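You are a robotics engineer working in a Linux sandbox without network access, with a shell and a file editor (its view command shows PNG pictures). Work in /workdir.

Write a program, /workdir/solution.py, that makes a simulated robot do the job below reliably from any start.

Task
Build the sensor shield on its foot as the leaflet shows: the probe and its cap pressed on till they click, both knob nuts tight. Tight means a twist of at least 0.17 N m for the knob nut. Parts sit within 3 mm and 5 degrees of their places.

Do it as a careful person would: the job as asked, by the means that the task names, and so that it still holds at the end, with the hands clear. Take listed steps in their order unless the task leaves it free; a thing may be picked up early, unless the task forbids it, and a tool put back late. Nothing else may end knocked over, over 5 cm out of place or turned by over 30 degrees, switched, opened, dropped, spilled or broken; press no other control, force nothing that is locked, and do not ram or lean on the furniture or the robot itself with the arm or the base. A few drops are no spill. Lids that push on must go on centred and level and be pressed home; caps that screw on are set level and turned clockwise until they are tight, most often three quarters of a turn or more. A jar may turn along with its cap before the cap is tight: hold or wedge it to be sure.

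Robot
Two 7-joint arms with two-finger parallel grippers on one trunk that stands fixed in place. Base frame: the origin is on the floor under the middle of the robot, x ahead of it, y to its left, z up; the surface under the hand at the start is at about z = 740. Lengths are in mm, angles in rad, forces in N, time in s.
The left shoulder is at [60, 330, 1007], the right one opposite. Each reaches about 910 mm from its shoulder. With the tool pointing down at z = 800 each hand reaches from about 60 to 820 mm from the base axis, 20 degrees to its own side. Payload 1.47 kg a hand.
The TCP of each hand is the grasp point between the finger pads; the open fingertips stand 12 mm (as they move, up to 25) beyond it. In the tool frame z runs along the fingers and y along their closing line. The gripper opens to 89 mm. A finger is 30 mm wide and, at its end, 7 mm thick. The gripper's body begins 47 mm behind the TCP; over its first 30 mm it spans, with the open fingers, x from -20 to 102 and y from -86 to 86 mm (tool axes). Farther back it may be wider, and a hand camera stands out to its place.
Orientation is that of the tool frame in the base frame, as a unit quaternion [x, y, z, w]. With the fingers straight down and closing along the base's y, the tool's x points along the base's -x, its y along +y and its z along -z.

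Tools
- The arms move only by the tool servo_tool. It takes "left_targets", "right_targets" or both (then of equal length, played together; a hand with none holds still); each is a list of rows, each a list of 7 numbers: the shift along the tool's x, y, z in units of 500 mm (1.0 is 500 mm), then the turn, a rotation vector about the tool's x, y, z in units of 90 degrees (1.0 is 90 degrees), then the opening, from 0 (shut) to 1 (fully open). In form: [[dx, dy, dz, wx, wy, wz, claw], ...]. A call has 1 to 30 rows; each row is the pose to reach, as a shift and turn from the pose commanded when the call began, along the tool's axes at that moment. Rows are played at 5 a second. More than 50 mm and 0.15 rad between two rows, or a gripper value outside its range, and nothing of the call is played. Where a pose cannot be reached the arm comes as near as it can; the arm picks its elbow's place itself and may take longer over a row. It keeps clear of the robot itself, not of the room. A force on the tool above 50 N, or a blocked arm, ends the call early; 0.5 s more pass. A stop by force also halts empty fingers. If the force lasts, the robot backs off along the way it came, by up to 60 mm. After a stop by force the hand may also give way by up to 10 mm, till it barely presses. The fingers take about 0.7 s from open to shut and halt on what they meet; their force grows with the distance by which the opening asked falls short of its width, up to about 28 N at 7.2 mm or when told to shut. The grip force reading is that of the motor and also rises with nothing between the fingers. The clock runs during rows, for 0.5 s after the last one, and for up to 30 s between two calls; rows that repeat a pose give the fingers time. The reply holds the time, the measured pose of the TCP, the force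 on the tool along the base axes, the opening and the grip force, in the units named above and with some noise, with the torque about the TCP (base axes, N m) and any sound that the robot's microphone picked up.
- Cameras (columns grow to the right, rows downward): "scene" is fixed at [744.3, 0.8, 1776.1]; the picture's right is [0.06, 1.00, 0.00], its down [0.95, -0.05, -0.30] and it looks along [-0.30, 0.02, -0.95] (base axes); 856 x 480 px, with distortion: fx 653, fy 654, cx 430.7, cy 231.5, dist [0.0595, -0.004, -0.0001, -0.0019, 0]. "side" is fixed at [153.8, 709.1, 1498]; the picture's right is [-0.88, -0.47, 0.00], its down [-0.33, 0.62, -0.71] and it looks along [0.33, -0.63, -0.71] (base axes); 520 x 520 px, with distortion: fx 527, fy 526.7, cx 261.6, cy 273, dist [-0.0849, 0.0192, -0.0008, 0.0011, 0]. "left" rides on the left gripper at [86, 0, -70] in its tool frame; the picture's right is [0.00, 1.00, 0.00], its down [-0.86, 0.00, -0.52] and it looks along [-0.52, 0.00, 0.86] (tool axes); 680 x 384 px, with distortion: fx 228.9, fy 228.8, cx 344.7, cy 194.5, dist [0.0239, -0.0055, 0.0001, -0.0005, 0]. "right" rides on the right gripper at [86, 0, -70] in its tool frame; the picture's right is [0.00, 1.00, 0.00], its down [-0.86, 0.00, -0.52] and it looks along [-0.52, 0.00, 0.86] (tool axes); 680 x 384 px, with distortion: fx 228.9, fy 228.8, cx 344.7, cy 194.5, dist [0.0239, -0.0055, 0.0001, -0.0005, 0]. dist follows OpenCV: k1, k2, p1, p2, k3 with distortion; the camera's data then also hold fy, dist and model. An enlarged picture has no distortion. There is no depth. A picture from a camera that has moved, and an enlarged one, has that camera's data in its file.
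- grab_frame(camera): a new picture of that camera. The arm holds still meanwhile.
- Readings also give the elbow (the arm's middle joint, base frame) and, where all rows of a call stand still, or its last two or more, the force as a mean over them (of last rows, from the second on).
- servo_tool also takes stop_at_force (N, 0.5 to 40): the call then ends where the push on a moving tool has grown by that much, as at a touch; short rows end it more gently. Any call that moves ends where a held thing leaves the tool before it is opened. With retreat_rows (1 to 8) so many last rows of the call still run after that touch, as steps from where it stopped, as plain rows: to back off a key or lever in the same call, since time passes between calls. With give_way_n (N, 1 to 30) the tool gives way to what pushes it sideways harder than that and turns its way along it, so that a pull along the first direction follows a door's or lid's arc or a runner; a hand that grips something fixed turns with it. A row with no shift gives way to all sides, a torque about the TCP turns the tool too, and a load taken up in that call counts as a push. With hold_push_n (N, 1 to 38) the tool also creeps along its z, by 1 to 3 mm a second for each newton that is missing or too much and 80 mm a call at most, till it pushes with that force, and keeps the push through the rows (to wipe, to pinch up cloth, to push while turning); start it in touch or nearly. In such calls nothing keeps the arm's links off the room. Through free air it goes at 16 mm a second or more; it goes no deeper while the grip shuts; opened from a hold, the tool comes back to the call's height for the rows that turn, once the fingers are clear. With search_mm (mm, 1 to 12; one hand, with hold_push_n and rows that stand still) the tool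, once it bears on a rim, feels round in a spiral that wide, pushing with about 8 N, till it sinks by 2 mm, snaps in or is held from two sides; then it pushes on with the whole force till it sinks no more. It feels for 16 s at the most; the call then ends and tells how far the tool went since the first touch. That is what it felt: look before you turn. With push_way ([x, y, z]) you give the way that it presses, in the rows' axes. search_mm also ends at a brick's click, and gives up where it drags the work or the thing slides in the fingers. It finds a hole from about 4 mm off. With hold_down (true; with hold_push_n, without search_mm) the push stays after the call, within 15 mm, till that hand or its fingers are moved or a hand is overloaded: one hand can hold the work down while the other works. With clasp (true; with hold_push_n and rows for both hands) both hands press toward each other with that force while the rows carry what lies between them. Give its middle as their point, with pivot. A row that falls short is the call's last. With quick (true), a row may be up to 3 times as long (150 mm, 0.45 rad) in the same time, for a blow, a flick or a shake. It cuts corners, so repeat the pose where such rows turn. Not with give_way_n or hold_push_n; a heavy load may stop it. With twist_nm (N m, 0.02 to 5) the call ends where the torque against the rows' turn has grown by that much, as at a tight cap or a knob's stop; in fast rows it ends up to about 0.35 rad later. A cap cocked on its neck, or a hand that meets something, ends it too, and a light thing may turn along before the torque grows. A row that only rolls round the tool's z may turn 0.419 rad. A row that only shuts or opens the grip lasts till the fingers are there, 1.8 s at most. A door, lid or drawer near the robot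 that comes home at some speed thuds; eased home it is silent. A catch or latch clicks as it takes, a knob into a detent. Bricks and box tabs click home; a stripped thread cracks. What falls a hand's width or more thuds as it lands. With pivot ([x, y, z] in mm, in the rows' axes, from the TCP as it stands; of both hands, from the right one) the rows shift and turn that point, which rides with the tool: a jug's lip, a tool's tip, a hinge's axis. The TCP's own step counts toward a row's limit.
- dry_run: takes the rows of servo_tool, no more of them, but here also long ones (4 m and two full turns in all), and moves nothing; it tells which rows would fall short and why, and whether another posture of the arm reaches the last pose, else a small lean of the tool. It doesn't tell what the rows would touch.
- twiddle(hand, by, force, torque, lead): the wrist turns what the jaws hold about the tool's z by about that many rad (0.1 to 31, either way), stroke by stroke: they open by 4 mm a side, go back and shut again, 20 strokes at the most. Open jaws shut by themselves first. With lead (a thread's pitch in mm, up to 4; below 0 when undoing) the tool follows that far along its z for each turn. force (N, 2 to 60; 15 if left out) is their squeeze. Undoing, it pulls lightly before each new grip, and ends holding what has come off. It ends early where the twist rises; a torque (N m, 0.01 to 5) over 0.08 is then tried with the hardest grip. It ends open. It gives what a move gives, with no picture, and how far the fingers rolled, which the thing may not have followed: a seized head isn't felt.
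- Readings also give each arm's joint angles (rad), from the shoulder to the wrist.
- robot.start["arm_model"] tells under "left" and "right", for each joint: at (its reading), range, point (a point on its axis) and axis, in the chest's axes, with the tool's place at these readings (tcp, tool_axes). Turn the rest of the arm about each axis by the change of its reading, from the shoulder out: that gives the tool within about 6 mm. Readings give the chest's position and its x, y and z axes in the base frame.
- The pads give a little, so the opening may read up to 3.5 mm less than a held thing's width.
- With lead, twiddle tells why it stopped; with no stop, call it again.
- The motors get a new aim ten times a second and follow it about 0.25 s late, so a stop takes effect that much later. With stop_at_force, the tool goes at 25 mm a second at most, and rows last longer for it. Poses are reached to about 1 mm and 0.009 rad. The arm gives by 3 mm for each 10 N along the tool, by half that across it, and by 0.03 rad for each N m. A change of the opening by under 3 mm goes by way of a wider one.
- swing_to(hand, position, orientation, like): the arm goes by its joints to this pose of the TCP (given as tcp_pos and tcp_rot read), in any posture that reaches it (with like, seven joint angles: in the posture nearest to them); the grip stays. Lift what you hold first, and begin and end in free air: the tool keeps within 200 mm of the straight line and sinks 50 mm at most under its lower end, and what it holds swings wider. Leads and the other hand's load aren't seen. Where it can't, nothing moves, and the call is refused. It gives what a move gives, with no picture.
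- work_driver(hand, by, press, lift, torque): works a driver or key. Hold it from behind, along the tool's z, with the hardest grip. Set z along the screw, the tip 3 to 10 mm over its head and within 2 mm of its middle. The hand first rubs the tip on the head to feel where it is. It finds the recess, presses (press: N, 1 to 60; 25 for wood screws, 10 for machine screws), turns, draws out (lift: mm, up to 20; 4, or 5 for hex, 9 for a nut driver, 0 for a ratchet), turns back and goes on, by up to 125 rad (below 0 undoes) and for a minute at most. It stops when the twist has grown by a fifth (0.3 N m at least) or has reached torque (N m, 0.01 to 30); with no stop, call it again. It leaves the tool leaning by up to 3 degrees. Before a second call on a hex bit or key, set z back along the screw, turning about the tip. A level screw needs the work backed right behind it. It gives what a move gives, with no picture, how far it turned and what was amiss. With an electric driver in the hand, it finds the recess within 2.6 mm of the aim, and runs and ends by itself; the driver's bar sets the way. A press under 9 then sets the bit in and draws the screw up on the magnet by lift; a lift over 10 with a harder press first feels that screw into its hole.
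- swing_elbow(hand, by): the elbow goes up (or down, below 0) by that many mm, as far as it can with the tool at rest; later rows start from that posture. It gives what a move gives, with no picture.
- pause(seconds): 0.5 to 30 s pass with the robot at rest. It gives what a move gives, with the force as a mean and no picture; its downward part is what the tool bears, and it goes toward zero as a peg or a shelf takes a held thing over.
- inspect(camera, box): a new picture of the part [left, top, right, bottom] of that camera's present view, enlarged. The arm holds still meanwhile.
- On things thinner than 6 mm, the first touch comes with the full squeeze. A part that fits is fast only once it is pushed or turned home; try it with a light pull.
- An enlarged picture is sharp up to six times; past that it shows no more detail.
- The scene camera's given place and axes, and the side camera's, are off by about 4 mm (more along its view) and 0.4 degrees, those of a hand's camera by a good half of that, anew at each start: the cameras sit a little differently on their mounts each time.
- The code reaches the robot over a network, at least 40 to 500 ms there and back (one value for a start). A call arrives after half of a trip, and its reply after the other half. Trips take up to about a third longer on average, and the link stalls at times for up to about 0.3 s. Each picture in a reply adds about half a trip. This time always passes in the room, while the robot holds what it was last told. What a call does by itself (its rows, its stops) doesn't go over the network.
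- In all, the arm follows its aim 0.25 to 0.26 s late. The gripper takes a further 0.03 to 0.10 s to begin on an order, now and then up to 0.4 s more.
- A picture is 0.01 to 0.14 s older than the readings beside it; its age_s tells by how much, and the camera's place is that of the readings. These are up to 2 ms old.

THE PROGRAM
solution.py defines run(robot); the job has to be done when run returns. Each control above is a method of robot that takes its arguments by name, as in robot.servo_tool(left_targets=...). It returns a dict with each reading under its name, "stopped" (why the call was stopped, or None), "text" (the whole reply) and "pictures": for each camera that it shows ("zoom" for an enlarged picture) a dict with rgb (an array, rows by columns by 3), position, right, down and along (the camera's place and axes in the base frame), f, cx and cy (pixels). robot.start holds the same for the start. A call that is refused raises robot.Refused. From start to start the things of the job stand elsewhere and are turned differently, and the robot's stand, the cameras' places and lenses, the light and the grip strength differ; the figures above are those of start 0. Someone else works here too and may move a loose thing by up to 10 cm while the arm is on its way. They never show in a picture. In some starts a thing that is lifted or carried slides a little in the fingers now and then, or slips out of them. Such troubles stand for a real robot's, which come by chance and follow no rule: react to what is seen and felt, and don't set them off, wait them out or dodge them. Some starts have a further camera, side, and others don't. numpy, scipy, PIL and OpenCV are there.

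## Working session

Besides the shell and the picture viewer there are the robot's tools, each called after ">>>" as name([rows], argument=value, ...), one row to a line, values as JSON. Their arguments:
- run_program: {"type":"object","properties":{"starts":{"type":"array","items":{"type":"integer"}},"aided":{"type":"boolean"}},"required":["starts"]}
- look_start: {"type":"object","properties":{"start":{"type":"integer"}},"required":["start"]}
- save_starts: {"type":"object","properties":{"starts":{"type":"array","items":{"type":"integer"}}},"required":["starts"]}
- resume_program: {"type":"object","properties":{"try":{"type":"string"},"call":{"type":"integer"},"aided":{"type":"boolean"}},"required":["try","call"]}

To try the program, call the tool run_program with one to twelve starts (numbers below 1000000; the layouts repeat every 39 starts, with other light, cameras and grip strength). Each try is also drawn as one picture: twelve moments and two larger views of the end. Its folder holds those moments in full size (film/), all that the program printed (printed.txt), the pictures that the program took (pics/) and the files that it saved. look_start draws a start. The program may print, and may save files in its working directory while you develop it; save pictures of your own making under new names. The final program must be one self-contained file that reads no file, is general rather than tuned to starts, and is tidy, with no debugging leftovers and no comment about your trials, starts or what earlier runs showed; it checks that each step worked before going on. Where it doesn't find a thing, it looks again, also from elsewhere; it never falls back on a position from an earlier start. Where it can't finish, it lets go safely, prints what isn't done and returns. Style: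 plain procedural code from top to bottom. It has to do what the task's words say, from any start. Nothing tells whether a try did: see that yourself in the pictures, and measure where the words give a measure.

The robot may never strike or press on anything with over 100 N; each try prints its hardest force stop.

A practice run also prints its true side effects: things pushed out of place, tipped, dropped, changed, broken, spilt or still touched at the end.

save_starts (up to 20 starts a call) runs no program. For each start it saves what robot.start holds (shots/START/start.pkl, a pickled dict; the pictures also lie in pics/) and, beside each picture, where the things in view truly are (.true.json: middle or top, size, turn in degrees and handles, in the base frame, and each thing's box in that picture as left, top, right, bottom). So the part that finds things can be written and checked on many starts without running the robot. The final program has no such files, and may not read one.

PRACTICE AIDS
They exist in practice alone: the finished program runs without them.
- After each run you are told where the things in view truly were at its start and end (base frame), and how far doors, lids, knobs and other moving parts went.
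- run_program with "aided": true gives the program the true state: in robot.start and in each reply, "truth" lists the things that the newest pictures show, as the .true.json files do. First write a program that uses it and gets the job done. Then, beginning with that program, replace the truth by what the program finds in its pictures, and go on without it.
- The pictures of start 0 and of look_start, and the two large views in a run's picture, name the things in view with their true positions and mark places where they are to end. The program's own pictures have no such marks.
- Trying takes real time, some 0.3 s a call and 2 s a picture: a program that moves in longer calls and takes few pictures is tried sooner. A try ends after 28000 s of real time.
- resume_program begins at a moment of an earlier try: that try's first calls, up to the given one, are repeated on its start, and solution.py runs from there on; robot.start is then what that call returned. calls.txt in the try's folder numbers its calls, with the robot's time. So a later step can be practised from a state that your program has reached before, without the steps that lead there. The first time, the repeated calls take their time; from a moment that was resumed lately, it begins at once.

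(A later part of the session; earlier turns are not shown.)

```bash
cd /workdir; for s in 37 2 1; do echo == $s; sed -n '/PRESS/,$p' runs/017_start$s/o.txt | grep -E "^   (down|up|lower|search)|PRESS|seen_in|NOT|real" | cut -c1-130; done
```

```text
== 37
PRESS probe
seen_in_hand t144 c49 v19  d [0.  0.  0.1] rot [ 0. -0. -0.] score 0.25 offset [-0.03  1.23  0.75]
   lower h 7.01 xy [0.7 0. ] F [0.9, 0.5, -0.5] T [0.02, -0.01, 0.0] w 15.5  row 7: FORCE
   lower h 6.71 xy [0.1 0.2] F [0.2, 0.0, -0.5] T [0.01, -0.03, -0.02] w 15.5  row 7: FORCE
   lower h 6.61 xy [0.1 0.3] F [0.2, 1.1, 0.7] T [0.0, 0.01, 0.0] w 15.5  row 5: FORCE
   lower h 6.61 xy [-0.   0.3] F [0.3, 0.3, 0.9] T [0.03, -0.02, 0.0] w 15.5  row 6: FORCE
   search h 0.11 xy [0.2 0.7] F [0.7, 0.4, 0.6] T [0.01, -0.02, 0.01] w 15.5 snap row 5: it sank and bears again, or is held from 
   down h 0.11 xy [0.2 0.7] F [-1.2, 0.0, 2.1] T [0.02, 0.0, -0.03] w 15.5  
   down h 0.11 xy [0.2 0.7] F [-0.7, 0.3, 3.5] T [0.0, 0.02, 0.02] w 15.5  
   down h 0.11 xy [0.3 0.7] F [-1.4, 1.2, 4.1] T [0.03, 0.02, 0.0] w 15.5  
   down h 0.11 xy [0.3 0.7] F [-2.2, 1.1, 6.1] T [0.04, 0.08, -0.04] w 15.5  
   down h 0.11 xy [0.3 0.7] F [-1.9, 1.2, 6.4] T [0.03, 0.02, 0.04] w 15.5  
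   down h 0.11 xy [0.3 0.7] F [-2.9, 1.0, 6.6] T [0.02, 0.11, 0.0] w 15.5  
   down h 0.01 xy [0.4 0.7] F [-3.4, 1.7, 7.6] T [0.05, 0.05, -0.01] w 15.5  
   down h 0.01 xy [0.4 0.7] F [-4.2, 1.4, 9.5] T [0.03, 0.11, -0.02] w 15.5  
   down h 0.01 xy [0.4 0.7] F [-4.5, 1.3, 11.3] T [0.04, 0.14, 0.01] w 15.5  
   down h 0.01 xy [0.5 0.6] F [-5.3, 2.3, 11.0] T [0.01, 0.14, 0.01] w 15.5  
   down h 0.01 xy [0.5 0.6] F [-5.8, 1.9, 13.0] T [0.06, 0.17, 0.06] w 15.5  
   down h 0.01 xy [0.6 0.6] F [-8.0, 2.0, 14.7] T [0.04, 0.22, 0.01] w 15.5  
   down h 0.01 xy [0.7 0.7] F [-5.9, 1.6, 15.4] T [0.03, 0.22, -0.02] w 15.5  
   down h 0.01 xy [0.7 0.7] F [-6.3, 2.3, 16.8] T [0.06, 0.23, 0.01] w 15.5  
   up h 0.01 xy [0.7 0.6] F [-7.7, 3.1, 14.6] T [0.06, 0.21, -0.03] w 15.5  
   up h 0.01 xy [0.9 0.5] F [-8.2, 2.8, 14.6] T [0.03, 0.16, -0.01] w 15.5  
   up h 0.01 xy [0.9 0.5] F [-6.7, 1.9, 15.1] T [0.07, 0.17, 0.05] w 15.5  
   up h 0.01 xy [1.  0.6] F [-3.3, 0.9, 10.7] T [0.04, 0.16, 0.0] w 15.5  
   up h 0.01 xy [1.  0.5] F [-2.6, 1.6, 9.9] T [0.04, 0.11, 0.0] w 15.5  
   up h 0.01 xy [1.1 0.5] F [-3.0, 1.0, 10.5] T [0.01, 0.1, 0.01] w 15.5  
   up h 0.01 xy [1.1 0.5] F [-2.6, 1.0, 7.8] T [0.03, 0.1, 0.01] w 15.5  
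   up h 0.01 xy [1.1 0.5] F [-0.8, 0.1, 6.7] T [0.01, 0.03, -0.02] w 15.5  
   up h 0.01 xy [1.1 0.5] F [-0.3, 0.2, 5.6] T [-0.01, -0.01, 0.0] w 15.5  
   up h 0.01 xy [1.1 0.5] F [-0.5, 0.1, 4.6] T [0.02, -0.02, -0.01] w 15.5  
   up h 0.01 xy [1.  0.5] F [0.5, 0.0, 3.4] T [-0.02, -0.01, 0.0] w 15.5  
   up h 0.01 xy [1.  0.5] F [2.7, -1.6, 1.3] T [-0.04, -0.06, -0.02] w 15.5  
   up h 0.01 xy [1.  0.5] F [2.6, -0.4, 1.8] T [0.0, -0.09, 0.01] w 15.5  
   up h 0.01 xy [1.  0.5] F [2.7, -1.5, 2.2] T [-0.04, -0.05, 0.0] w 15.5  
   up h 0.01 xy [0.9 0.5] F [2.1, -1.3, 0.1] T [0.0, -0.08, 0.0] w 15.5  
   up h 0.01 xy [0.9 0.6] F [3.9, -2.6, -2.0] T [-0.03, -0.1, 0.02] w 15.5  
   up h 0.01 xy [0.9 0.6] F [4.4, -1.2, -1.3] T [-0.03, -0.08, 0.01] w 15.5  
   up h 0.01 xy [0.8 0.6] F [5.4, -1.3, -3.2] T [-0.03, -0.15, 0.03] w 15.5  
   up h 0.01 xy [0.8 0.6] F [4.3, -1.1, -4.2] T [-0.06, -0.15, 0.0] w 15.5  
   up h 0.01 xy [0.7 0.6] F [5.2, -1.3, -5.4] T [-0.05, -0.2, 0.03] w 15.5  
do_step t213 c101 v20 checkpoint 1 built 2 real 328
seen_in_hand t226 c110 v22  d [-0.2 -0.2 -0. ] rot [ 0. -0. -0.] score 0.52 offset [0.24 0.78 0.73]
PRESS cap
seen_in_hand t232 c116 v24  d [ 0. -0. -0.] rot [-0. -0.  0.] score 0.46 offset [0.11 0.96 1.37]
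   lower h 1.25 xy [-0.1  0.5] F [0.4, -0.2, -0.4] T [-0.05, -0.01, 0.04] w 18.8  
   down h 1.35 xy [-0.   0.5] F [-0.2, -0.1, 0.3] T [0.02, 0.0, -0.03] w 18.8  
   down h 1.15 xy [0.2 0.5] F [-1.0, 0.9, 1.1] T [0.01, -0.01, -0.03] w 18.8  
   down h 1.05 xy [-0.2  0.5] F [1.8, 0.4, 1.4] T [0.02, -0.02, -0.01] w 18.8  
   down h 1.05 xy [-0.2  0.4] F [1.1, 0.2, 4.7] T [0.01, -0.01, -0.01] w 18.8  
   down h 0.95 xy [-0.   0.4] F [-0.7, -0.4, 7.0] T [0.03, 0.04, 0.03] w 18.8  
   down h 0.95 xy [0.1 0.3] F [-0.5, -0.6, 6.0] T [0.0, 0.02, -0.02] w 18.8  
   down h 0.95 xy [0.4 0.2] F [-1.5, 0.7, 8.4] T [-0.03, 0.02, 0.05] w 18.8  
   down h 0.75 xy [1.  0.1] F [-0.5, -0.4, 8.2] T [0.0, -0.03, 0.01] w 18.8  
   down h 0.75 xy [ 1. -0.] F [-0.6, -0.2, 8.8] T [0.03, -0.01, -0.06] w 18.8  
   down h -0.15 xy [0.5 0.2] F [-0.3, 1.2, 8.6] T [0.03, 0.03, -0.02] w 18.8 snap 
   down h -0.25 xy [0.5 0.2] F [-1.2, 0.9, 8.9] T [0.09, 0.07, 0.02] w 18.8  
   down h -0.35 xy [0.6 0.2] F [-2.8, 1.5, 11.6] T [0.06, 0.1, -0.01] w 18.8  
   down h -0.45 xy [0.6 0.1] F [-4.9, 1.7, 12.2] T [0.09, 0.13, 0.0] w 18.8  
   down h -0.55 xy [0.6 0.2] F [-2.5, 0.7, 12.9] T [0.1, 0.15, -0.01] w 18.8  
   up h -0.65 xy [0.7 0.1] F [-1.9, 0.4, 10.4] T [0.0, 0.05, -0.03] w 18.8  
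   up h -0.85 xy [0.6 0.2] F [-4.4, 1.8, 11.6] T [0.05, 0.05, -0.03] w 18.8  
   up h -0.95 xy [0.6 0.1] F [-0.5, -0.4, 8.5] T [-0.02, 0.01, -0.02] w 18.8  
   up h -1.05 xy [0.5 0.2] F [-1.5, -0.8, 8.2] T [-0.01, 0.01, -0.04] w 18.8  
   up h -1.15 xy [0.4 0.3] F [-0.1, 1.4, 7.2] T [0.04, -0.02, -0.02] w 18.8  
   up h -1.25 xy [0.4 0.3] F [1.4, 0.3, 6.3] T [0.02, 0.01, -0.02] w 18.8  
   up h -1.25 xy [0.4 0.2] F [2.3, -0.5, 3.3] T [0.0, -0.05, -0.02] w 18.8  
   up h -1.25 xy [0.3 0.2] F [2.7, 0.2, 4.0] T [0.02, -0.08, -0.04] w 18.8  
   up h -1.25 xy [0.3 0.2] F [3.1, 0.4, 2.5] T [-0.02, -0.07, 0.0] w 18.8  
   up h -1.25 xy [0.3 0.2] F [2.8, -0.7, 2.3] T [-0.03, -0.07, -0.02] w 18.8  
   up h -1.15 xy [0.2 0.2] F [4.8, -1.5, 0.6] T [0.02, -0.13, -0.01] w 18.8  
   up h -1.15 xy [0.2 0.2] F [4.1, -0.6, -1.4] T [-0.05, -0.13, -0.03] w 18.8  
   up h -1.15 xy [0.3 0.3] F [3.6, -2.2, -1.6] T [-0.05, -0.1, 0.0] w 18.8  
   up h -1.15 xy [0.2 0.3] F [4.0, 0.2, -1.3] T [-0.02, -0.17, -0.04] w 18.8  
   up h -1.15 xy [0.2 0.3] F [3.9, -0.8, -2.6] T [-0.05, -0.16, -0.03] w 18.8  
   up h -1.15 xy [0.1 0.4] F [5.4, -1.1, -5.1] T [-0.06, -0.21, -0.02] w 18.8  
   up h -1.15 xy [0.  0.3] F [5.2, -1.4, -5.5] T [-0.05, -0.19, -0.03] w 18.8  
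   up h 4.85 xy [-0.4  0.3] F [-1.0, 0.7, 0.3] T [0.0, -0.02, -0.02] w 18.8 pop, pop 
   up h 8.05 xy [-0.2  0.2] F [-0.6, 0.1, 0.4] T [0.0, 0.01, 0.02] w 18.8  
   down h 6.38 xy [-0.5  0.3] F [-0.3, 0.4, 0.3] T [0.01, -0.02, -0.03] w 18.8  
   down h 5.08 xy [0.2 0.4] F [-0.2, 0.0, 0.7] T [0.02, 0.0, 0.01] w 18.8  
   down h 5.08 xy [0.1 0.5] F [0.9, -1.0, 0.8] T [0.0, 0.0, -0.03] w 18.8  
   down h 4.08 xy [0.1 0.4] F [0.6, 0.6, -0.7] T [-0.01, 0.0, 0.02] w 18.8  
   down h 3.08 xy [0.1 0.5] F [0.3, -0.1, -0.7] T [0.02, -0.01, 0.0] w 18.8  
   down h 3.08 xy [0.1 0.4] F [0.6, 0.7, -0.2] T [0.02, 0.0, 0.03] w 18.8  
   down h 2.08 xy [-0.   0.4] F [0.9, -0.3, 0.2] T [0.0, 0.03, 0.01] w 18.8  
   down h 0.98 xy [-0.3 -0.6] F [0.5, -0.2, 0.0] T [0.01, 0.0, 0.02] w 18.8  
   down h 1.18 xy [-0.   0.4] F [0.1, 0.0, 0.0] T [0.01, 0.02, 0.01] w 18.8  
   down h -0.02 xy [0.2 0.3] F [0.2, 0.3, 0.4] T [0.01, 0.02, 0.01] w 18.8  
   down h -0.72 xy [0.1 0.3] F [0.9, -0.7, 1.3] T [-0.04, 0.01, -0.02] w 18.8  
   down h -0.82 xy [0.2 0.2] F [0.2, -0.2, 2.9] T [-0.01, -0.04, 0.04] w 18.8  
   down h -0.82 xy [0.1 0.2] F [-0.3, -0.2, 2.6] T [0.01, -0.01, 0.03] w 18.8  
   down h -0.72 xy [0.2 0.2] F [-0.8, 1.1, 5.3] T [0.0, 0.06, 0.02] w 18.8 snap 
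do_step t314 c178 v26 checkpoint 2 built 3 real 439
real 441 sim [318.1, 180]
== 2
PRESS probe
seen_in_hand t121 c54 v21  d [ 0. -0. -0.] rot [-0.  0. -0.] score 0.34 offset [ 0.91 -1.    1.48]
   lower h 1.86 xy [0.2 0. ] F [1.2, -0.2, -0.2] T [0.04, 0.0, -0.02] w 15.8  
   down h 1.36 xy [0.2 0. ] F [0.4, 0.5, 0.8] T [-0.04, 0.0, 0.01] w 15.8  
   down h 1.36 xy [0.2 0. ] F [0.8, 0.1, 1.4] T [0.01, 0.01, 0.02] w 15.8  
   down h 1.36 xy [0.2 0.1] F [-0.6, -0.9, 2.3] T [0.0, 0.01, -0.02] w 15.8  
   down h 0.36 xy [ 0.5 -0.4] F [-0.3, 0.3, 2.3] T [-0.06, -0.01, 0.01] w 15.8 snap 
   down h 0.36 xy [ 0.6 -0.2] F [0.7, -1.3, 3.5] T [-0.05, -0.01, 0.01] w 15.8  
   down h 0.36 xy [ 0.6 -0.2] F [0.5, -1.6, 3.6] T [-0.06, -0.01, -0.02] w 15.8  
   down h 0.36 xy [ 0.6 -0.3] F [-1.5, -0.9, 5.7] T [-0.05, 0.04, 0.0] w 15.8  
   down h 0.36 xy [ 0.6 -0.2] F [-1.4, -1.7, 8.1] T [-0.14, 0.07, 0.02] w 15.8  
   down h 0.36 xy [ 0.6 -0.2] F [-1.1, -2.1, 7.9] T [-0.03, 0.09, 0.01] w 15.8  
   down h 0.36 xy [ 0.6 -0.3] F [-3.0, -1.7, 9.9] T [-0.08, 0.1, 0.0] w 15.8  
   down h 0.36 xy [ 0.6 -0.1] F [-3.9, -3.8, 10.5] T [-0.12, 0.14, 0.01] w 15.8  
   down h 0.36 xy [ 0.7 -0.1] F [-2.4, -3.3, 10.0] T [-0.08, 0.14, -0.05] w 15.8  
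   down h 0.36 xy [ 0.7 -0.1] F [-4.0, -3.9, 11.8] T [-0.11, 0.14, -0.02] w 15.8  
   down h 0.36 xy [0.7 0. ] F [-5.4, -3.5, 14.1] T [-0.11, 0.15, 0.05] w 15.8  
   up h 0.36 xy [0.8 0. ] F [-5.2, -2.4, 12.1] T [-0.1, 0.13, 0.03] w 15.8  
   up h 0.36 xy [0.8 0. ] F [-5.3, -2.8, 12.9] T [-0.13, 0.16, -0.02] w 15.8  
   up h 0.36 xy [0.8 0. ] F [-4.4, -2.7, 11.5] T [-0.12, 0.11, -0.01] w 15.8  
   up h 0.36 xy [0.8 0. ] F [-3.1, -2.3, 9.4] T [-0.06, 0.12, 0.02] w 15.8  
   up h 0.36 xy [0.9 0.1] F [-2.8, -3.0, 9.4] T [-0.06, 0.08, 0.02] w 15.8  
   up h 0.36 xy [0.9 0.1] F [-1.1, -2.0, 6.4] T [-0.04, 0.03, 0.02] w 15.8  
   up h 0.36 xy [0.9 0.1] F [-0.8, -1.5, 6.4] T [-0.02, 0.05, 0.0] w 15.8  
   up h 0.36 xy [0.9 0.1] F [0.1, -0.7, 4.0] T [0.02, -0.02, -0.03] w 15.8  
   up h 0.36 xy [0.9 0.1] F [-1.2, -1.3, 3.9] T [-0.03, -0.01, 0.03] w 15.8  
   up h 0.36 xy [0.8 0.1] F [3.4, 1.0, 1.1] T [0.03, 0.01, 0.0] w 15.8  
   up h 0.36 xy [0.8 0.1] F [2.4, 0.2, 0.5] T [0.0, -0.08, 0.0] w 15.8  
   up h 0.36 xy [ 0.9 -0. ] F [5.4, 1.6, -1.3] T [0.04, -0.06, -0.01] w 15.8  
   up h 0.36 xy [ 0.8 -0. ] F [5.1, 1.9, -2.4] T [0.06, -0.09, 0.0] w 15.8  
   up h 0.36 xy [0.7 0. ] F [2.5, 0.7, -3.5] T [0.04, -0.11, -0.02] w 15.8  
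   up h 0.36 xy [ 0.7 -0.1] F [4.5, 0.5, -4.3] T [0.04, -0.16, 0.0] w 15.8  
   up h 0.36 xy [ 0.6 -0.1] F [4.4, 0.9, -4.7] T [0.03, -0.14, -0.01] w 15.8  
   up h 0.46 xy [-0.3 -0.1] F [3.4, 1.3, -5.2] T [0.04, -0.15, -0.01] w 15.8  
do_step t165 c91 v22 checkpoint 1 built 2 real 241
seen_in_hand t178 c101 v24  d [-0.1 -0.2 -0. ] rot [ 0. -0. -0.] score 0.47 offset [ 0.73 -0.9   0.73]
PRESS cap
seen_in_hand t184 c107 v26  d [ 0.  -0.   0.1] rot [-0.  0.  0.] score 0.49 offset [ 0.62 -1.08  1.29]
   lower h 2.38 xy [-0.1 -0.1] F [0.8, 0.5, -0.1] T [-0.01, 0.0, -0.03] w 18.5  
   down h 1.28 xy [-0.1 -0.1] F [0.5, -0.1, -0.8] T [-0.01, 0.0, 0.02] w 18.5  
   down h 1.38 xy [-0.1  0. ] F [0.1, -0.4, -0.5] T [0.02, 0.01, -0.03] w 18.5  
   down h 0.58 xy [ 0.  -0.1] F [-0.1, 0.5, 1.5] T [-0.03, 0.0, 0.0] w 18.5  
   down h 0.58 xy [ 0.  -0.1] F [-0.3, -0.4, 3.0] T [-0.02, -0.01, 0.0] w 18.5  
   down h 0.48 xy [ 0.1 -0.1] F [-1.0, -1.1, 4.2] T [-0.04, 0.06, 0.03] w 18.5  
   down h 0.48 xy [ 0.1 -0.1] F [-0.6, -0.9, 3.4] T [-0.05, 0.05, -0.01] w 18.5  
   down h 0.48 xy [ 0.2 -0.1] F [-1.3, -0.8, 5.0] T [-0.05, 0.08, 0.0] w 18.5  
   down h 0.38 xy [ 0.3 -0.1] F [-2.8, -2.3, 7.0] T [-0.07, 0.09, 0.01] w 18.5  
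   down h 0.38 xy [0.3 0. ] F [-2.8, -2.1, 6.5] T [-0.09, 0.1, 0.01] w 18.5  
   down h 0.38 xy [0.4 0. ] F [-2.7, -2.4, 9.1] T [-0.03, 0.11, -0.04] w 18.5  
   down h 0.28 xy [0.5 0. ] F [-4.6, -2.8, 9.8] T [-0.09, 0.12, -0.01] w 18.5  
   down h -0.62 xy [ 0.1 -0.3] F [-4.6, -3.1, 9.5] T [-0.11, 0.13, 0.04] w 18.5 snap 
   down h -0.62 xy [ 0.2 -0.2] F [-5.1, -2.3, 9.9] T [-0.13, 0.11, 0.02] w 18.5  
   down h -0.62 xy [ 0.3 -0.2] F [-5.1, -3.5, 12.3] T [-0.15, 0.14, 0.04] w 18.5  
   up h -0.52 xy [ 0.2 -0.2] F [-3.9, -1.8, 10.0] T [-0.11, 0.14, 0.04] w 18.5  
   up h -0.52 xy [ 0.3 -0. ] F [-3.6, -2.8, 10.4] T [-0.06, 0.09, 0.05] w 18.5  
   up h -0.42 xy [0.1 0.1] F [-3.7, -2.8, 8.8] T [-0.03, 0.11, -0.01] w 18.5  
   up h -0.42 xy [0.1 0.3] F [-3.6, -2.0, 6.7] T [0.02, 0.06, 0.02] w 18.5  
   up h -0.42 xy [0.1 0.3] F [-2.9, -2.1, 6.5] T [0.02, 0.12, 0.03] w 18.5  
   up h -0.42 xy [0.1 0.1] F [-2.4, -1.1, 5.2] T [0.01, 0.13, 0.03] w 18.5  
   up h -0.42 xy [ 0.1 -0.1] F [-0.8, -1.0, 3.8] T [-0.05, 0.03, 0.01] w 18.5  
   up h -0.42 xy [0.2 0. ] F [-1.0, -0.2, 4.8] T [0.0, 0.02, 0.02] w 18.5  
   up h -0.42 xy [0.2 0. ] F [-0.4, -0.2, 3.2] T [0.0, 0.05, 0.0] w 18.5  
   up h -0.42 xy [ 0.1 -0.1] F [0.7, 0.7, 0.6] T [-0.01, 0.02, 0.0] w 18.5  
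   up h -0.42 xy [ 0.1 -0.2] F [1.0, -0.4, -1.8] T [0.02, -0.02, 0.02] w 18.5  
   up h -0.42 xy [ 0.1 -0.1] F [0.5, 0.5, -2.4] T [0.02, -0.07, 0.02] w 18.5  
   up h -0.42 xy [ 0.1 -0.1] F [0.7, 0.0, -4.5] T [-0.02, -0.07, 0.0] w 18.5  
   up h -0.32 xy [ 0.1 -0.2] F [0.6, 0.2, -5.9] T [0.03, 0.03, -0.02] w 18.5  
   up h 2.48 xy [-0.1 -0.3] F [-0.4, 0.5, -0.1] T [0.0, 0.03, 0.03] w 18.5 pop 
   up h 5.88 xy [-0.1 -0.2] F [-0.8, 0.1, 0.0] T [0.0, 0.0, 0.01] w 18.5  
   down h 3.98 xy [ 0.2 -0.6] F [0.1, -0.2, -0.9] T [0.0, 0.01, 0.01] w 18.5  
   down h 4.08 xy [ 0.2 -0.6] F [0.3, 0.0, 0.7] T [-0.01, 0.02, 0.0] w 18.5  
   down h 3.18 xy [ 0.2 -0.4] F [-0.2, 0.3, 0.4] T [0.03, 0.02, 0.01] w 18.5  
   down h 3.28 xy [ 0.2 -0.4] F [0.3, -0.9, -0.3] T [0.02, 0.0, -0.01] w 18.5  
   down h 2.08 xy [ 0.2 -0.5] F [0.8, -0.3, 0.7] T [-0.02, -0.05, 0.0] w 18.5  
   down h 0.98 xy [ 0.1 -0.8] F [-0.3, 0.2, -0.5] T [0.03, -0.02, 0.0] w 18.5  
   down h 1.08 xy [ 0.1 -0.7] F [-0.1, 0.6, -0.5] T [-0.02, 0.02, -0.01] w 18.5  
   down h 0.38 xy [ 0.6 -0.6] F [0.1, -0.6, 1.6] T [0.01, 0.05, 0.03] w 18.5  
   down h 0.28 xy [ 0.7 -0.5] F [-0.5, 0.7, 3.2] T [0.0, 0.02, 0.0] w 18.5  
   down h 0.28 xy [ 0.8 -0.4] F [-0.2, -0.2, 4.2] T [0.01, 0.06, 0.01] w 18.5  
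   down h 0.28 xy [ 0.9 -0.4] F [-1.1, -0.4, 3.9] T [0.0, 0.03, 0.0] w 18.5  
   down h 0.18 xy [ 1.  -0.2] F [-1.9, -0.3, 5.1] T [-0.03, 0.04, 0.02] w 18.5  
   down h 0.18 xy [ 1.  -0.2] F [-1.8, -1.6, 7.4] T [0.0, 0.08, 0.0] w 18.5  
   down h 0.18 xy [ 1.  -0.2] F [-3.2, -2.5, 7.3] T [-0.03, 0.08, 0.02] w 18.5  
do_step t246 c158 v28 checkpoint 2 built 3 real 339
real 341 sim [250.1, 160]
== 1
PRESS probe
seen_in_hand t130 c54 v21  d [-0.  -0.  -0.1] rot [-0.  0.  0.] score 0.32 offset [-0.29  1.42  0.91]
   lower h 6.49 xy [ 0.2 -0.2] F [0.3, -0.4, 0.1] T [-0.02, 0.01, -0.01] w 16.3  row 7: FORCE
   lower h 2.59 xy [ 0.5 -0. ] F [-0.1, 0.6, 0.2] T [0.0, 0.01, -0.01] w 16.3  
   down h 1.49 xy [ 0.2 -0. ] F [0.4, 0.1, 1.1] T [0.01, 0.0, -0.01] w 16.3  
   down h 1.18 xy [ 0.5 -0.2] F [0.2, 0.1, 1.2] T [0.04, 0.0, -0.02] w 16.3  
   down h 1.18 xy [ 0.4 -0.1] F [0.2, 0.4, 3.2] T [-0.03, -0.01, -0.01] w 16.3  
   down h -0.01 xy [0.6 0.3] F [-0.3, 1.1, 2.6] T [0.01, 0.0, 0.02] w 16.3 snap 
   down h -0.01 xy [0.6 0.3] F [-0.4, 1.9, 4.3] T [0.02, 0.08, -0.01] w 16.3  
   down h -0.01 xy [0.6 0.3] F [-0.9, 1.8, 3.8] T [0.05, 0.05, 0.03] w 16.3  
   down h -0.01 xy [0.6 0.3] F [-1.5, 1.5, 5.9] T [-0.01, 0.06, 0.02] w 16.3  
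   down h -0.01 xy [0.6 0.3] F [-2.1, 0.1, 6.6] T [0.04, 0.04, 0.01] w 16.3  
   down h -0.01 xy [0.6 0.3] F [-2.9, 1.4, 8.2] T [0.03, 0.08, -0.03] w 16.3  
   down h -0.01 xy [0.7 0.2] F [-2.1, 1.6, 7.7] T [0.04, 0.07, 0.01] w 16.3  
   down h -0.01 xy [0.7 0.2] F [-2.1, 3.0, 9.6] T [0.06, 0.1, -0.02] w 16.3  
   down h -0.01 xy [0.7 0.2] F [-4.4, 2.7, 11.5] T [0.05, 0.16, -0.01] w 16.3  
   down h -0.01 xy [0.7 0.2] F [-4.9, 1.5, 12.0] T [0.06, 0.15, 0.02] w 16.3  
   down h -0.01 xy [0.8 0.2] F [-6.5, 2.4, 13.0] T [0.09, 0.19, -0.01] w 16.3  
   up h -0.01 xy [0.8 0.2] F [-5.0, 1.7, 12.1] T [0.05, 0.16, -0.02] w 16.3  
   up h -0.01 xy [0.9 0.1] F [-5.5, 2.6, 10.7] T [0.06, 0.13, 0.01] w 16.3  
   up h -0.01 xy [0.9 0.1] F [-4.0, 1.9, 10.3] T [0.04, 0.1, 0.01] w 16.3  
   up h -0.02 xy [1. 0.] F [-4.4, 1.7, 10.9] T [0.01, 0.15, 0.01] w 16.3  
   up h -0.01 xy [1.  0.1] F [-2.8, 2.0, 7.5] T [0.03, 0.07, 0.02] w 16.3  
   up h -0.01 xy [1.  0.1] F [-2.2, 3.7, 6.5] T [0.05, 0.08, 0.0] w 16.3  
   up h -0.01 xy [1. 0.] F [-1.0, 1.9, 6.4] T [0.05, 0.05, 0.01] w 16.3  
   up h -0.01 xy [1.  0.1] F [1.0, 0.1, 3.0] T [0.01, -0.02, -0.02] w 16.3  
   up h -0.01 xy [1. 0.] F [0.1, 0.7, 2.4] T [0.02, 0.0, -0.01] w 16.3  
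   up h -0.01 xy [1. 0.] F [0.9, 1.0, 3.3] T [0.05, 0.0, 0.0] w 16.3  
   up h -0.01 xy [0.9 0. ] F [1.5, 1.3, -0.5] T [0.04, -0.06, 0.01] w 16.3  
   up h -0.01 xy [1.  0.1] F [2.2, -0.8, -1.3] T [-0.01, -0.05, 0.0] w 16.3  
   up h -0.01 xy [0.9 0. ] F [2.0, 1.0, -4.0] T [-0.01, -0.09, -0.02] w 16.3  
   up h -0.01 xy [0.9 0. ] F [2.6, -0.1, -4.4] T [0.0, -0.11, -0.04] w 16.3  
   up h -0.01 xy [0.8 0.1] F [3.3, -0.5, -5.3] T [-0.02, -0.1, 0.01] w 16.3  
do_step t181 c98 v22 checkpoint 1 built 2 real 258
seen_in_hand t194 c107 v24  d [-0.4  0.3 -0. ] rot [-0. -0. -0.] score 0.47 offset [-0.29  1.52  0.84]
PRESS cap
seen_in_hand t201 c113 v26  d [-0.   0.  -0.1] rot [-0.  0. -0.] score 0.44 offset [-0.21  1.28  0.98]
   lower h 3.51 xy [ 0.1 -0.5] F [0.5, 0.6, 1.4] T [0.02, -0.06, 0.0] w 18.9  
   lower h 0.61 xy [-0.2 -0.2] F [1.0, -0.1, 0.3] T [0.02, -0.02, 0.02] w 18.9  
   down h 0.71 xy [-0.1 -0.4] F [1.7, 1.9, -0.7] T [0.07, -0.06, 0.03] w 18.9  
   down h 0.41 xy [-0.1 -0.4] F [1.6, 1.5, 1.2] T [0.09, -0.06, 0.01] w 18.9  
   down h 0.31 xy [ 0.1 -0.6] F [0.3, 1.5, 3.2] T [0.05, 0.01, 0.0] w 18.9  
   down h 0.21 xy [ 0.4 -0.5] F [-2.0, 1.7, 5.8] T [0.07, 0.04, 0.03] w 18.9  
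   down h 0.21 xy [ 0.6 -0.5] F [-1.8, 3.3, 7.5] T [0.09, 0.06, -0.02] w 18.9  
   down h 0.21 xy [ 0.6 -0.5] F [-2.5, 3.0, 7.1] T [0.1, 0.05, 0.02] w 18.9  
   down h 0.11 xy [ 0.8 -0.6] F [-1.3, 1.9, 7.6] T [0.09, 0.05, -0.01] w 18.9  
   down h 0.11 xy [ 0.8 -0.6] F [-1.9, 2.5, 9.4] T [0.1, 0.06, 0.0] w 18.9  
   down h 0.01 xy [ 0.8 -0.6] F [-2.0, 2.2, 10.4] T [0.07, 0.06, 0.03] w 18.9  
   down h -0.79 xy [ 0.4 -0.2] F [-4.3, 2.4, 11.5] T [0.11, 0.1, -0.03] w 18.9 snap 
   down h -0.79 xy [ 0.4 -0.3] F [-3.5, 4.4, 11.9] T [0.11, 0.12, 0.05] w 18.9  
   down h -0.79 xy [ 0.4 -0.3] F [-2.4, 3.7, 12.3] T [0.12, 0.15, 0.02] w 18.9  
   down h -0.79 xy [ 0.6 -0.4] F [-5.8, 4.4, 13.4] T [0.14, 0.2, 0.03] w 18.3  
   down h -0.79 xy [ 0.8 -0.2] F [-5.5, 4.6, 15.9] T [0.19, 0.14, 0.01] w 18.3  
   up h -0.79 xy [ 0.7 -0.2] F [-3.6, 3.2, 14.1] T [0.21, 0.16, 0.04] w 18.3  
   up h -0.79 xy [ 0.7 -0.3] F [-3.0, 3.5, 12.0] T [0.13, 0.07, 0.07] w 18.3  
   up h -0.89 xy [ 0.8 -0.4] F [-4.1, 4.6, 13.0] T [0.16, 0.09, 0.02] w 18.3  
   up h -0.89 xy [ 0.7 -0.4] F [-1.4, 3.3, 9.6] T [0.15, 0.08, -0.02] w 18.3  
   up h -0.89 xy [ 0.7 -0.4] F [-0.8, 3.0, 7.3] T [0.11, 0.04, 0.04] w 18.3  
   up h -0.99 xy [ 0.6 -0.4] F [-0.6, 2.6, 5.6] T [0.09, -0.01, -0.01] w 18.3  
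   up h -0.99 xy [ 0.6 -0.5] F [-1.3, 1.8, 6.0] T [0.07, 0.06, 0.0] w 18.3  
   up h -0.99 xy [ 0.5 -0.5] F [0.6, -0.3, 2.7] T [0.04, -0.03, 0.01] w 18.3  
   up h -0.99 xy [ 0.6 -0.6] F [-0.7, 1.9, 3.9] T [0.09, 0.05, -0.03] w 18.3  
   up h -0.99 xy [ 0.6 -0.6] F [-0.8, 1.8, 3.4] T [0.08, -0.01, 0.0] w 18.3  
   up h -0.99 xy [ 0.6 -0.6] F [0.2, 2.1, 3.6] T [0.06, 0.02, -0.01] w 18.3  
   up h -0.99 xy [ 0.6 -0.5] F [1.2, 2.3, -0.3] T [0.02, -0.02, -0.01] w 18.3  
   up h -0.99 xy [ 0.5 -0.6] F [4.4, 0.6, -2.3] T [0.0, -0.08, 0.04] w 18.3  
   up h -0.99 xy [ 0.5 -0.6] F [4.3, 0.7, -1.4] T [-0.04, -0.1, 0.04] w 18.3  
   up h 1.11 xy [-0.2 -0.6] F [1.8, 0.5, -1.2] T [0.03, -0.1, -0.04] w 18.3 pop 
   up h 4.41 xy [ 0.1 -0.6] F [0.8, 0.0, 0.4] T [0.0, -0.02, -0.03] w 18.3  
   down h 3.86 xy [-0.1 -0.5] F [0.4, 0.5, 0.0] T [0.01, -0.02, -0.03] w 18.3  
   down h 2.66 xy [ 0.1 -0.4] F [-0.3, 0.2, 1.0] T [-0.01, -0.03, 0.0] w 18.3  
   down h 1.66 xy [ 0.1 -0.5] F [1.1, -0.5, -0.4] T [0.01, 0.0, -0.02] w 18.3  
   down h 0.36 xy [ 0.  -0.6] F [0.4, -0.1, -0.4] T [-0.02, -0.02, -0.01] w 18.3  
   down h 0.46 xy [ 0.  -0.6] F [0.4, -0.2, 0.7] T [0.01, 0.01, -0.01] w 18.3  
   down h -0.14 xy [-0.  -0.6] F [-0.2, 0.2, -0.1] T [-0.01, -0.01, -0.01] w 18.3  
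   down h -0.14 xy [-0.  -0.6] F [-0.2, -0.3, 0.1] T [-0.04, 0.01, -0.02] w 18.3  
   down h -0.34 xy [ 0.1 -0.7] F [0.0, 0.8, 2.2] T [-0.01, -0.03, 0.02] w 18.3  
   down h -0.64 xy [ 0.2 -0.8] F [0.0, 0.1, 4.5] T [0.05, 0.04, 0.03] w 18.3  
   down h -1.34 xy [-0.  -0.5] F [0.7, -1.0, 2.5] T [0.01, -0.03, 0.01] w 18.3  
   down h -1.44 xy [ 0.2 -0.6] F [-1.1, -0.7, 3.7] T [0.01, 0.05, 0.03] w 18.3  
   down h -1.44 xy [ 0.4 -0.6] F [-0.3, 0.6, 6.1] T [0.01, 0.05, 0.01] w 18.3  
   down h -1.64 xy [ 0.5 -0.6] F [-0.4, -0.7, 6.0] T [-0.01, 0.05, 0.02] w 18.3  
   down h -1.64 xy [ 0.6 -0.6] F [0.1, -0.8, 6.1] T [0.0, 0.04, -0.01] w 18.3  
do_step t268 c169 v28 checkpoint 2 built 3 real 364
real 367 sim [271.6, 171]
```

```bash
cd /workdir; cut -c1-260 runs/017_start18/o.txt | grep -v -E "^   (down|up) " | head -90
```

```text
calibrate t57 c26 v11 left 6 mount [ 1.17 -0.2   2.94  0.99 -1.92  2.41] foot [630.73  20.16 751.19] 89.92
calibrate t82 c39 v17 right 6 mount [-0.18  0.44 -2.47 -1.47  3.24 -8.47] foot [629.93  21.81 750.22] 90.38
take_stock t82 c39 v17 19: cap [439.5 146.6 754. ] 0.44 | nut [ 460.9 -173.8  760. ] 0.56 | nutL175 [ 791.  -235.5  751.4] 0.43 | probeL0 [ 448.3 -133.8  748. ] 0.36 | ring [685.7 185.1 763. ] 0.49 | ring [685.9 335.2 763. ] 0.50 | ring [535.6 185.2 763. ] 0.4
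get_bearings t82 c39 v17 checkpoint 0 built 1 real 159
look_closely t114 c41 v18 probeL0 [ 448.3 -133.8  748. ] 0.36 -> probeL-179 [ 426.8 -133.7  748. ] 0.42 n19
line_up t114 c41 v18 right probeL-179 [ 426.8 -133.7  748. ] 0.42 way [ 1. 10. -4. 10.] -> rest yaw -30 tilt 10 cost 2.1
settle 0.7 [ 2. -2. -3.] [-1.0,1.8,-0.5] [0.0,0.2,-0.6]
settle 1.0 [ 2. -2. -3.] [-0.8,-1.3,1.8] [-0.5,-0.5,-0.3]
seen_in_hand t123 c47 v19  d [0.4 0.4 0.1] rot [-0.  0.  0.] score 0.35 offset [ 1.03 -0.25  0.52]
pick_up t124 c48 v19 w 15.8 held [-22.1   0.4  16.9]
seen_in_hand t128 c52 v20  d [ 0.2 -0.1 -1. ] rot [-0.   3.1  0. ] score 0.40 offset [ 1.34 -0.45  0.53]
settle 0.35 [ 4. -2.  3.] [1.0,-0.1,1.3] [0.1,0.5,0.2] [-0.1,-0.6,-0.5] [0.4,0.1,-0.6] [-0.6,1.1,0.6] [0.3,-0.5,0.4] [0.1,-0.4,0.3] [0.2,-0.6,0.4] [-1.1,0.0,-0.8]
   > lower<set_down<put [138.9, 62] [503.2 -52.8 779.7] F [0.3, 0.5, -0.2] T [0.02, 0.04, -0.02] w 15.8 row 3: FORCE {}
set_down t139 c62 v20 off [ 0.1 -0.5  1.1] F [0.3, 0.5, -0.2] w 15.8
look_closely t150 c68 v21 probeL150 [500. -50. 759.] 1.00 -> probeL-30 [518.8 -61.8 759. ] 0.42 n19
look_closely t161 c72 v22 probeL-30 [518.8 -61.8 759. ] 0.42 -> probeL150 [500.5 -50.3 759. ] 0.45 n19
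look_closely t172 c76 v23 probeL150 [500.5 -50.3 759. ] 0.45 -> probeL-30 [518.8 -61.5 759. ] 0.42 n19
look_closely t183 c80 v24 probeL-30 [518.8 -61.5 759. ] 0.42 -> probeL150 [500.4 -50.5 759. ] 0.46 n19
look_closely t194 c84 v25 probeL150 [500.4 -50.5 759. ] 0.46 -> probeL-30 [518.9 -61.7 759. ] 0.42 n19
look_closely t206 c88 v26 probeL-30 [518.9 -61.7 759. ] 0.42 -> probeL150 [500.6 -50.8 759. ] 0.46 n20
look_closely t217 c92 v27 probeL150 [500.6 -50.8 759. ] 0.46 -> probeL-30 [518.8 -61.6 759. ] 0.41 n21
look_closely t238 c95 v28 probeL-30 [518.8 -61.6 759. ] 0.41 -> probeL150 [500.2 -51.3 759. ] 0.38 n20
line_up t238 c95 v28 right probeL150 [500.2 -51.3 759. ] 0.38 way [150.   0.   0.  10.] -> rest yaw 150 tilt 0 cost 0.6
settle 0.7 [0. 0. 3.] [0.7,-0.8,-0.4] [-0.3,-0.4,-0.2]
settle 1.0 [ 0.  0. -6.] [-0.3,-0.9,0.1] [0.3,0.1,0.6]
seen_in_hand t246 c101 v29  d [-1.   0.1 -0. ] rot [-0. -0.  0.] score 0.41 offset [0.49 0.05 0.7 ]
pick_up t247 c102 v29 w 15.7 held [12.6  0.1 18.6]
seen_in_hand t250 c106 v30  d [ 0.  -0.   0.5] rot [-0.   1.1 -0. ] score 0.52 offset [-0.31 -0.43 -0.2 ]
settle 0.35 [-1. -1. -2.] [-0.3,0.7,-1.2] [-0.5,0.2,-0.4] [0.3,-0.4,-0.5] [0.3,-0.5,0.5] [0.3,0.2,-0.6] [1.0,0.2,0.6] [0.6,0.3,0.1] [-0.8,-0.3,0.2] [-0.7,-0.2,0.2]
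   > lower<set_down<put [259.9, 116] [505.  -45.8 776.6] F [-0.1, 0.3, -0.5] T [-0.02, -0.01, 0.02] w 15.7 row 4: FORCE {}
set_down t260 c116 v30 off [-0.2 -0.1 -1.3] F [-0.1, 0.3, -0.5] w 15.7
look_closely t268 c122 v31 probeL150 [495. -40. 759.] 1.00 -> probeL-30 [515.3 -50.  759. ] 0.41 n20
look_closely t280 c126 v32 probeL-30 [515.3 -50.  759. ] 0.41 -> probeL150 [497.1 -39.  759. ] 0.46 n20
look_closely t292 c130 v33 probeL150 [497.1 -39.  759. ] 0.46 -> probeL-30 [515.3 -50.2 759. ] 0.42 n20
look_closely t303 c134 v34 probeL-30 [515.3 -50.2 759. ] 0.42 -> probeL150 [496.9 -39.3 759. ] 0.46 n20
look_closely t315 c138 v35 probeL150 [496.9 -39.3 759. ] 0.46 -> probeL-30 [515.3 -50.2 759. ] 0.42 n20
look_closely t326 c142 v36 probeL-30 [515.3 -50.2 759. ] 0.42 -> probeL150 [497.1 -39.2 759. ] 0.47 n20
look_closely t338 c146 v37 probeL150 [497.1 -39.2 759. ] 0.47 -> probeL-30 [515.3 -50.  759. ] 0.42 n20
look_closely t350 c150 v38 probeL-30 [515.3 -50.  759. ] 0.42 -> probeL150 [497.  -39.1 759. ] 0.46 n20
look_closely t362 c154 v39 probeL150 [497.  -39.1 759. ] 0.46 -> probeL-30 [515.4 -50.1 759. ] 0.42 n20
look_closely t373 c158 v40 probeL-30 [515.4 -50.1 759. ] 0.42 -> probeL150 [496.8 -38.8 759. ] 0.46 n20
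look_closely t385 c162 v41 probeL150 [496.8 -38.8 759. ] 0.46 -> probeL-30 [515.6 -50.  759. ] 0.42 n20
look_closely t396 c166 v42 probeL-30 [515.6 -50.  759. ] 0.42 -> probeL150 [496.9 -38.8 759. ] 0.47 n20
 TROUBLE in line_up [396.5, 166] no probe is found that a hand can take
 TROUBLE in do_step [396.5, 166] no probe is found that a hand can take
Traceback (most recent call last):
  File "solution.py", line 1728, in run
    _run(robot)
    ~~~~^^^^^^^
  File "solution.py", line 1765, in _run
    begin(robot);get_bearings();do_step(0);do_step(1)
                                ~~~~~~~^^^
  File "solution.py", line 1670, in g
    try: r=f(*a,**k)
           ~^^^^^^^^
  File "solution.py", line 1602, in do_step
    move = line_up(goals)
  File "solution.py", line 1670, in g
    try: r=f(*a,**k)
           ~^^^^^^^^
  File "solution.py", line 1242, in line_up
    raise Trouble(f"no {kind} is found that a hand can take")
<run_path>.Trouble: no probe is found that a hand can take

real 485 sim [396.5, 166]
```

```bash
cd /workdir; ls dev runs; wc -l dev/p*.py dev/dbg.py
```

```text
dev:
col.py
dbg.py
ed.py
geo.py
lib0.py
lib1.py
m1.py
m2.py
m3.py
mk.sh
mont.py
off.py
p1_base.py
p2_see.py
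p3_map.py
p4_plan.py
p5_work.py
res.py
t1.py
t2.py
t3.py
t4.py
t5.py
t6.py
t7.py
t8.py
t_cal.py
t_find.py
t_ik.py
t_plan.py
vm.py
x1.py
x2.py
x3.py
x4.py
xh.py

runs:
003_start10
004_start0
005_start11
006_start10
007_start0
008_start0
009_start14
009_start19
009_start34
009_start6
010_start10
010_start14
010_start16
010_start17
010_start19
010_start21
010_start33
010_start34
010_start36
010_start37
010_start4
010_start6
011_start0
012_start17
013_start18
013_start21
013_start24
013_start37
014_start0
014_start18
014_start21
014_start37
015_start21
016_start1
016_start14
016_start2
016_start3
016_start37
016_start4
017_start1
017_start18
017_start2
017_start37
017_start5
017_start7
  237 dev/p1_base.py
  377 dev/p2_see.py
  291 dev/p3_map.py
  250 dev/p4_plan.py
  479 dev/p5_work.py
  105 dev/dbg.py
 1739 total
```

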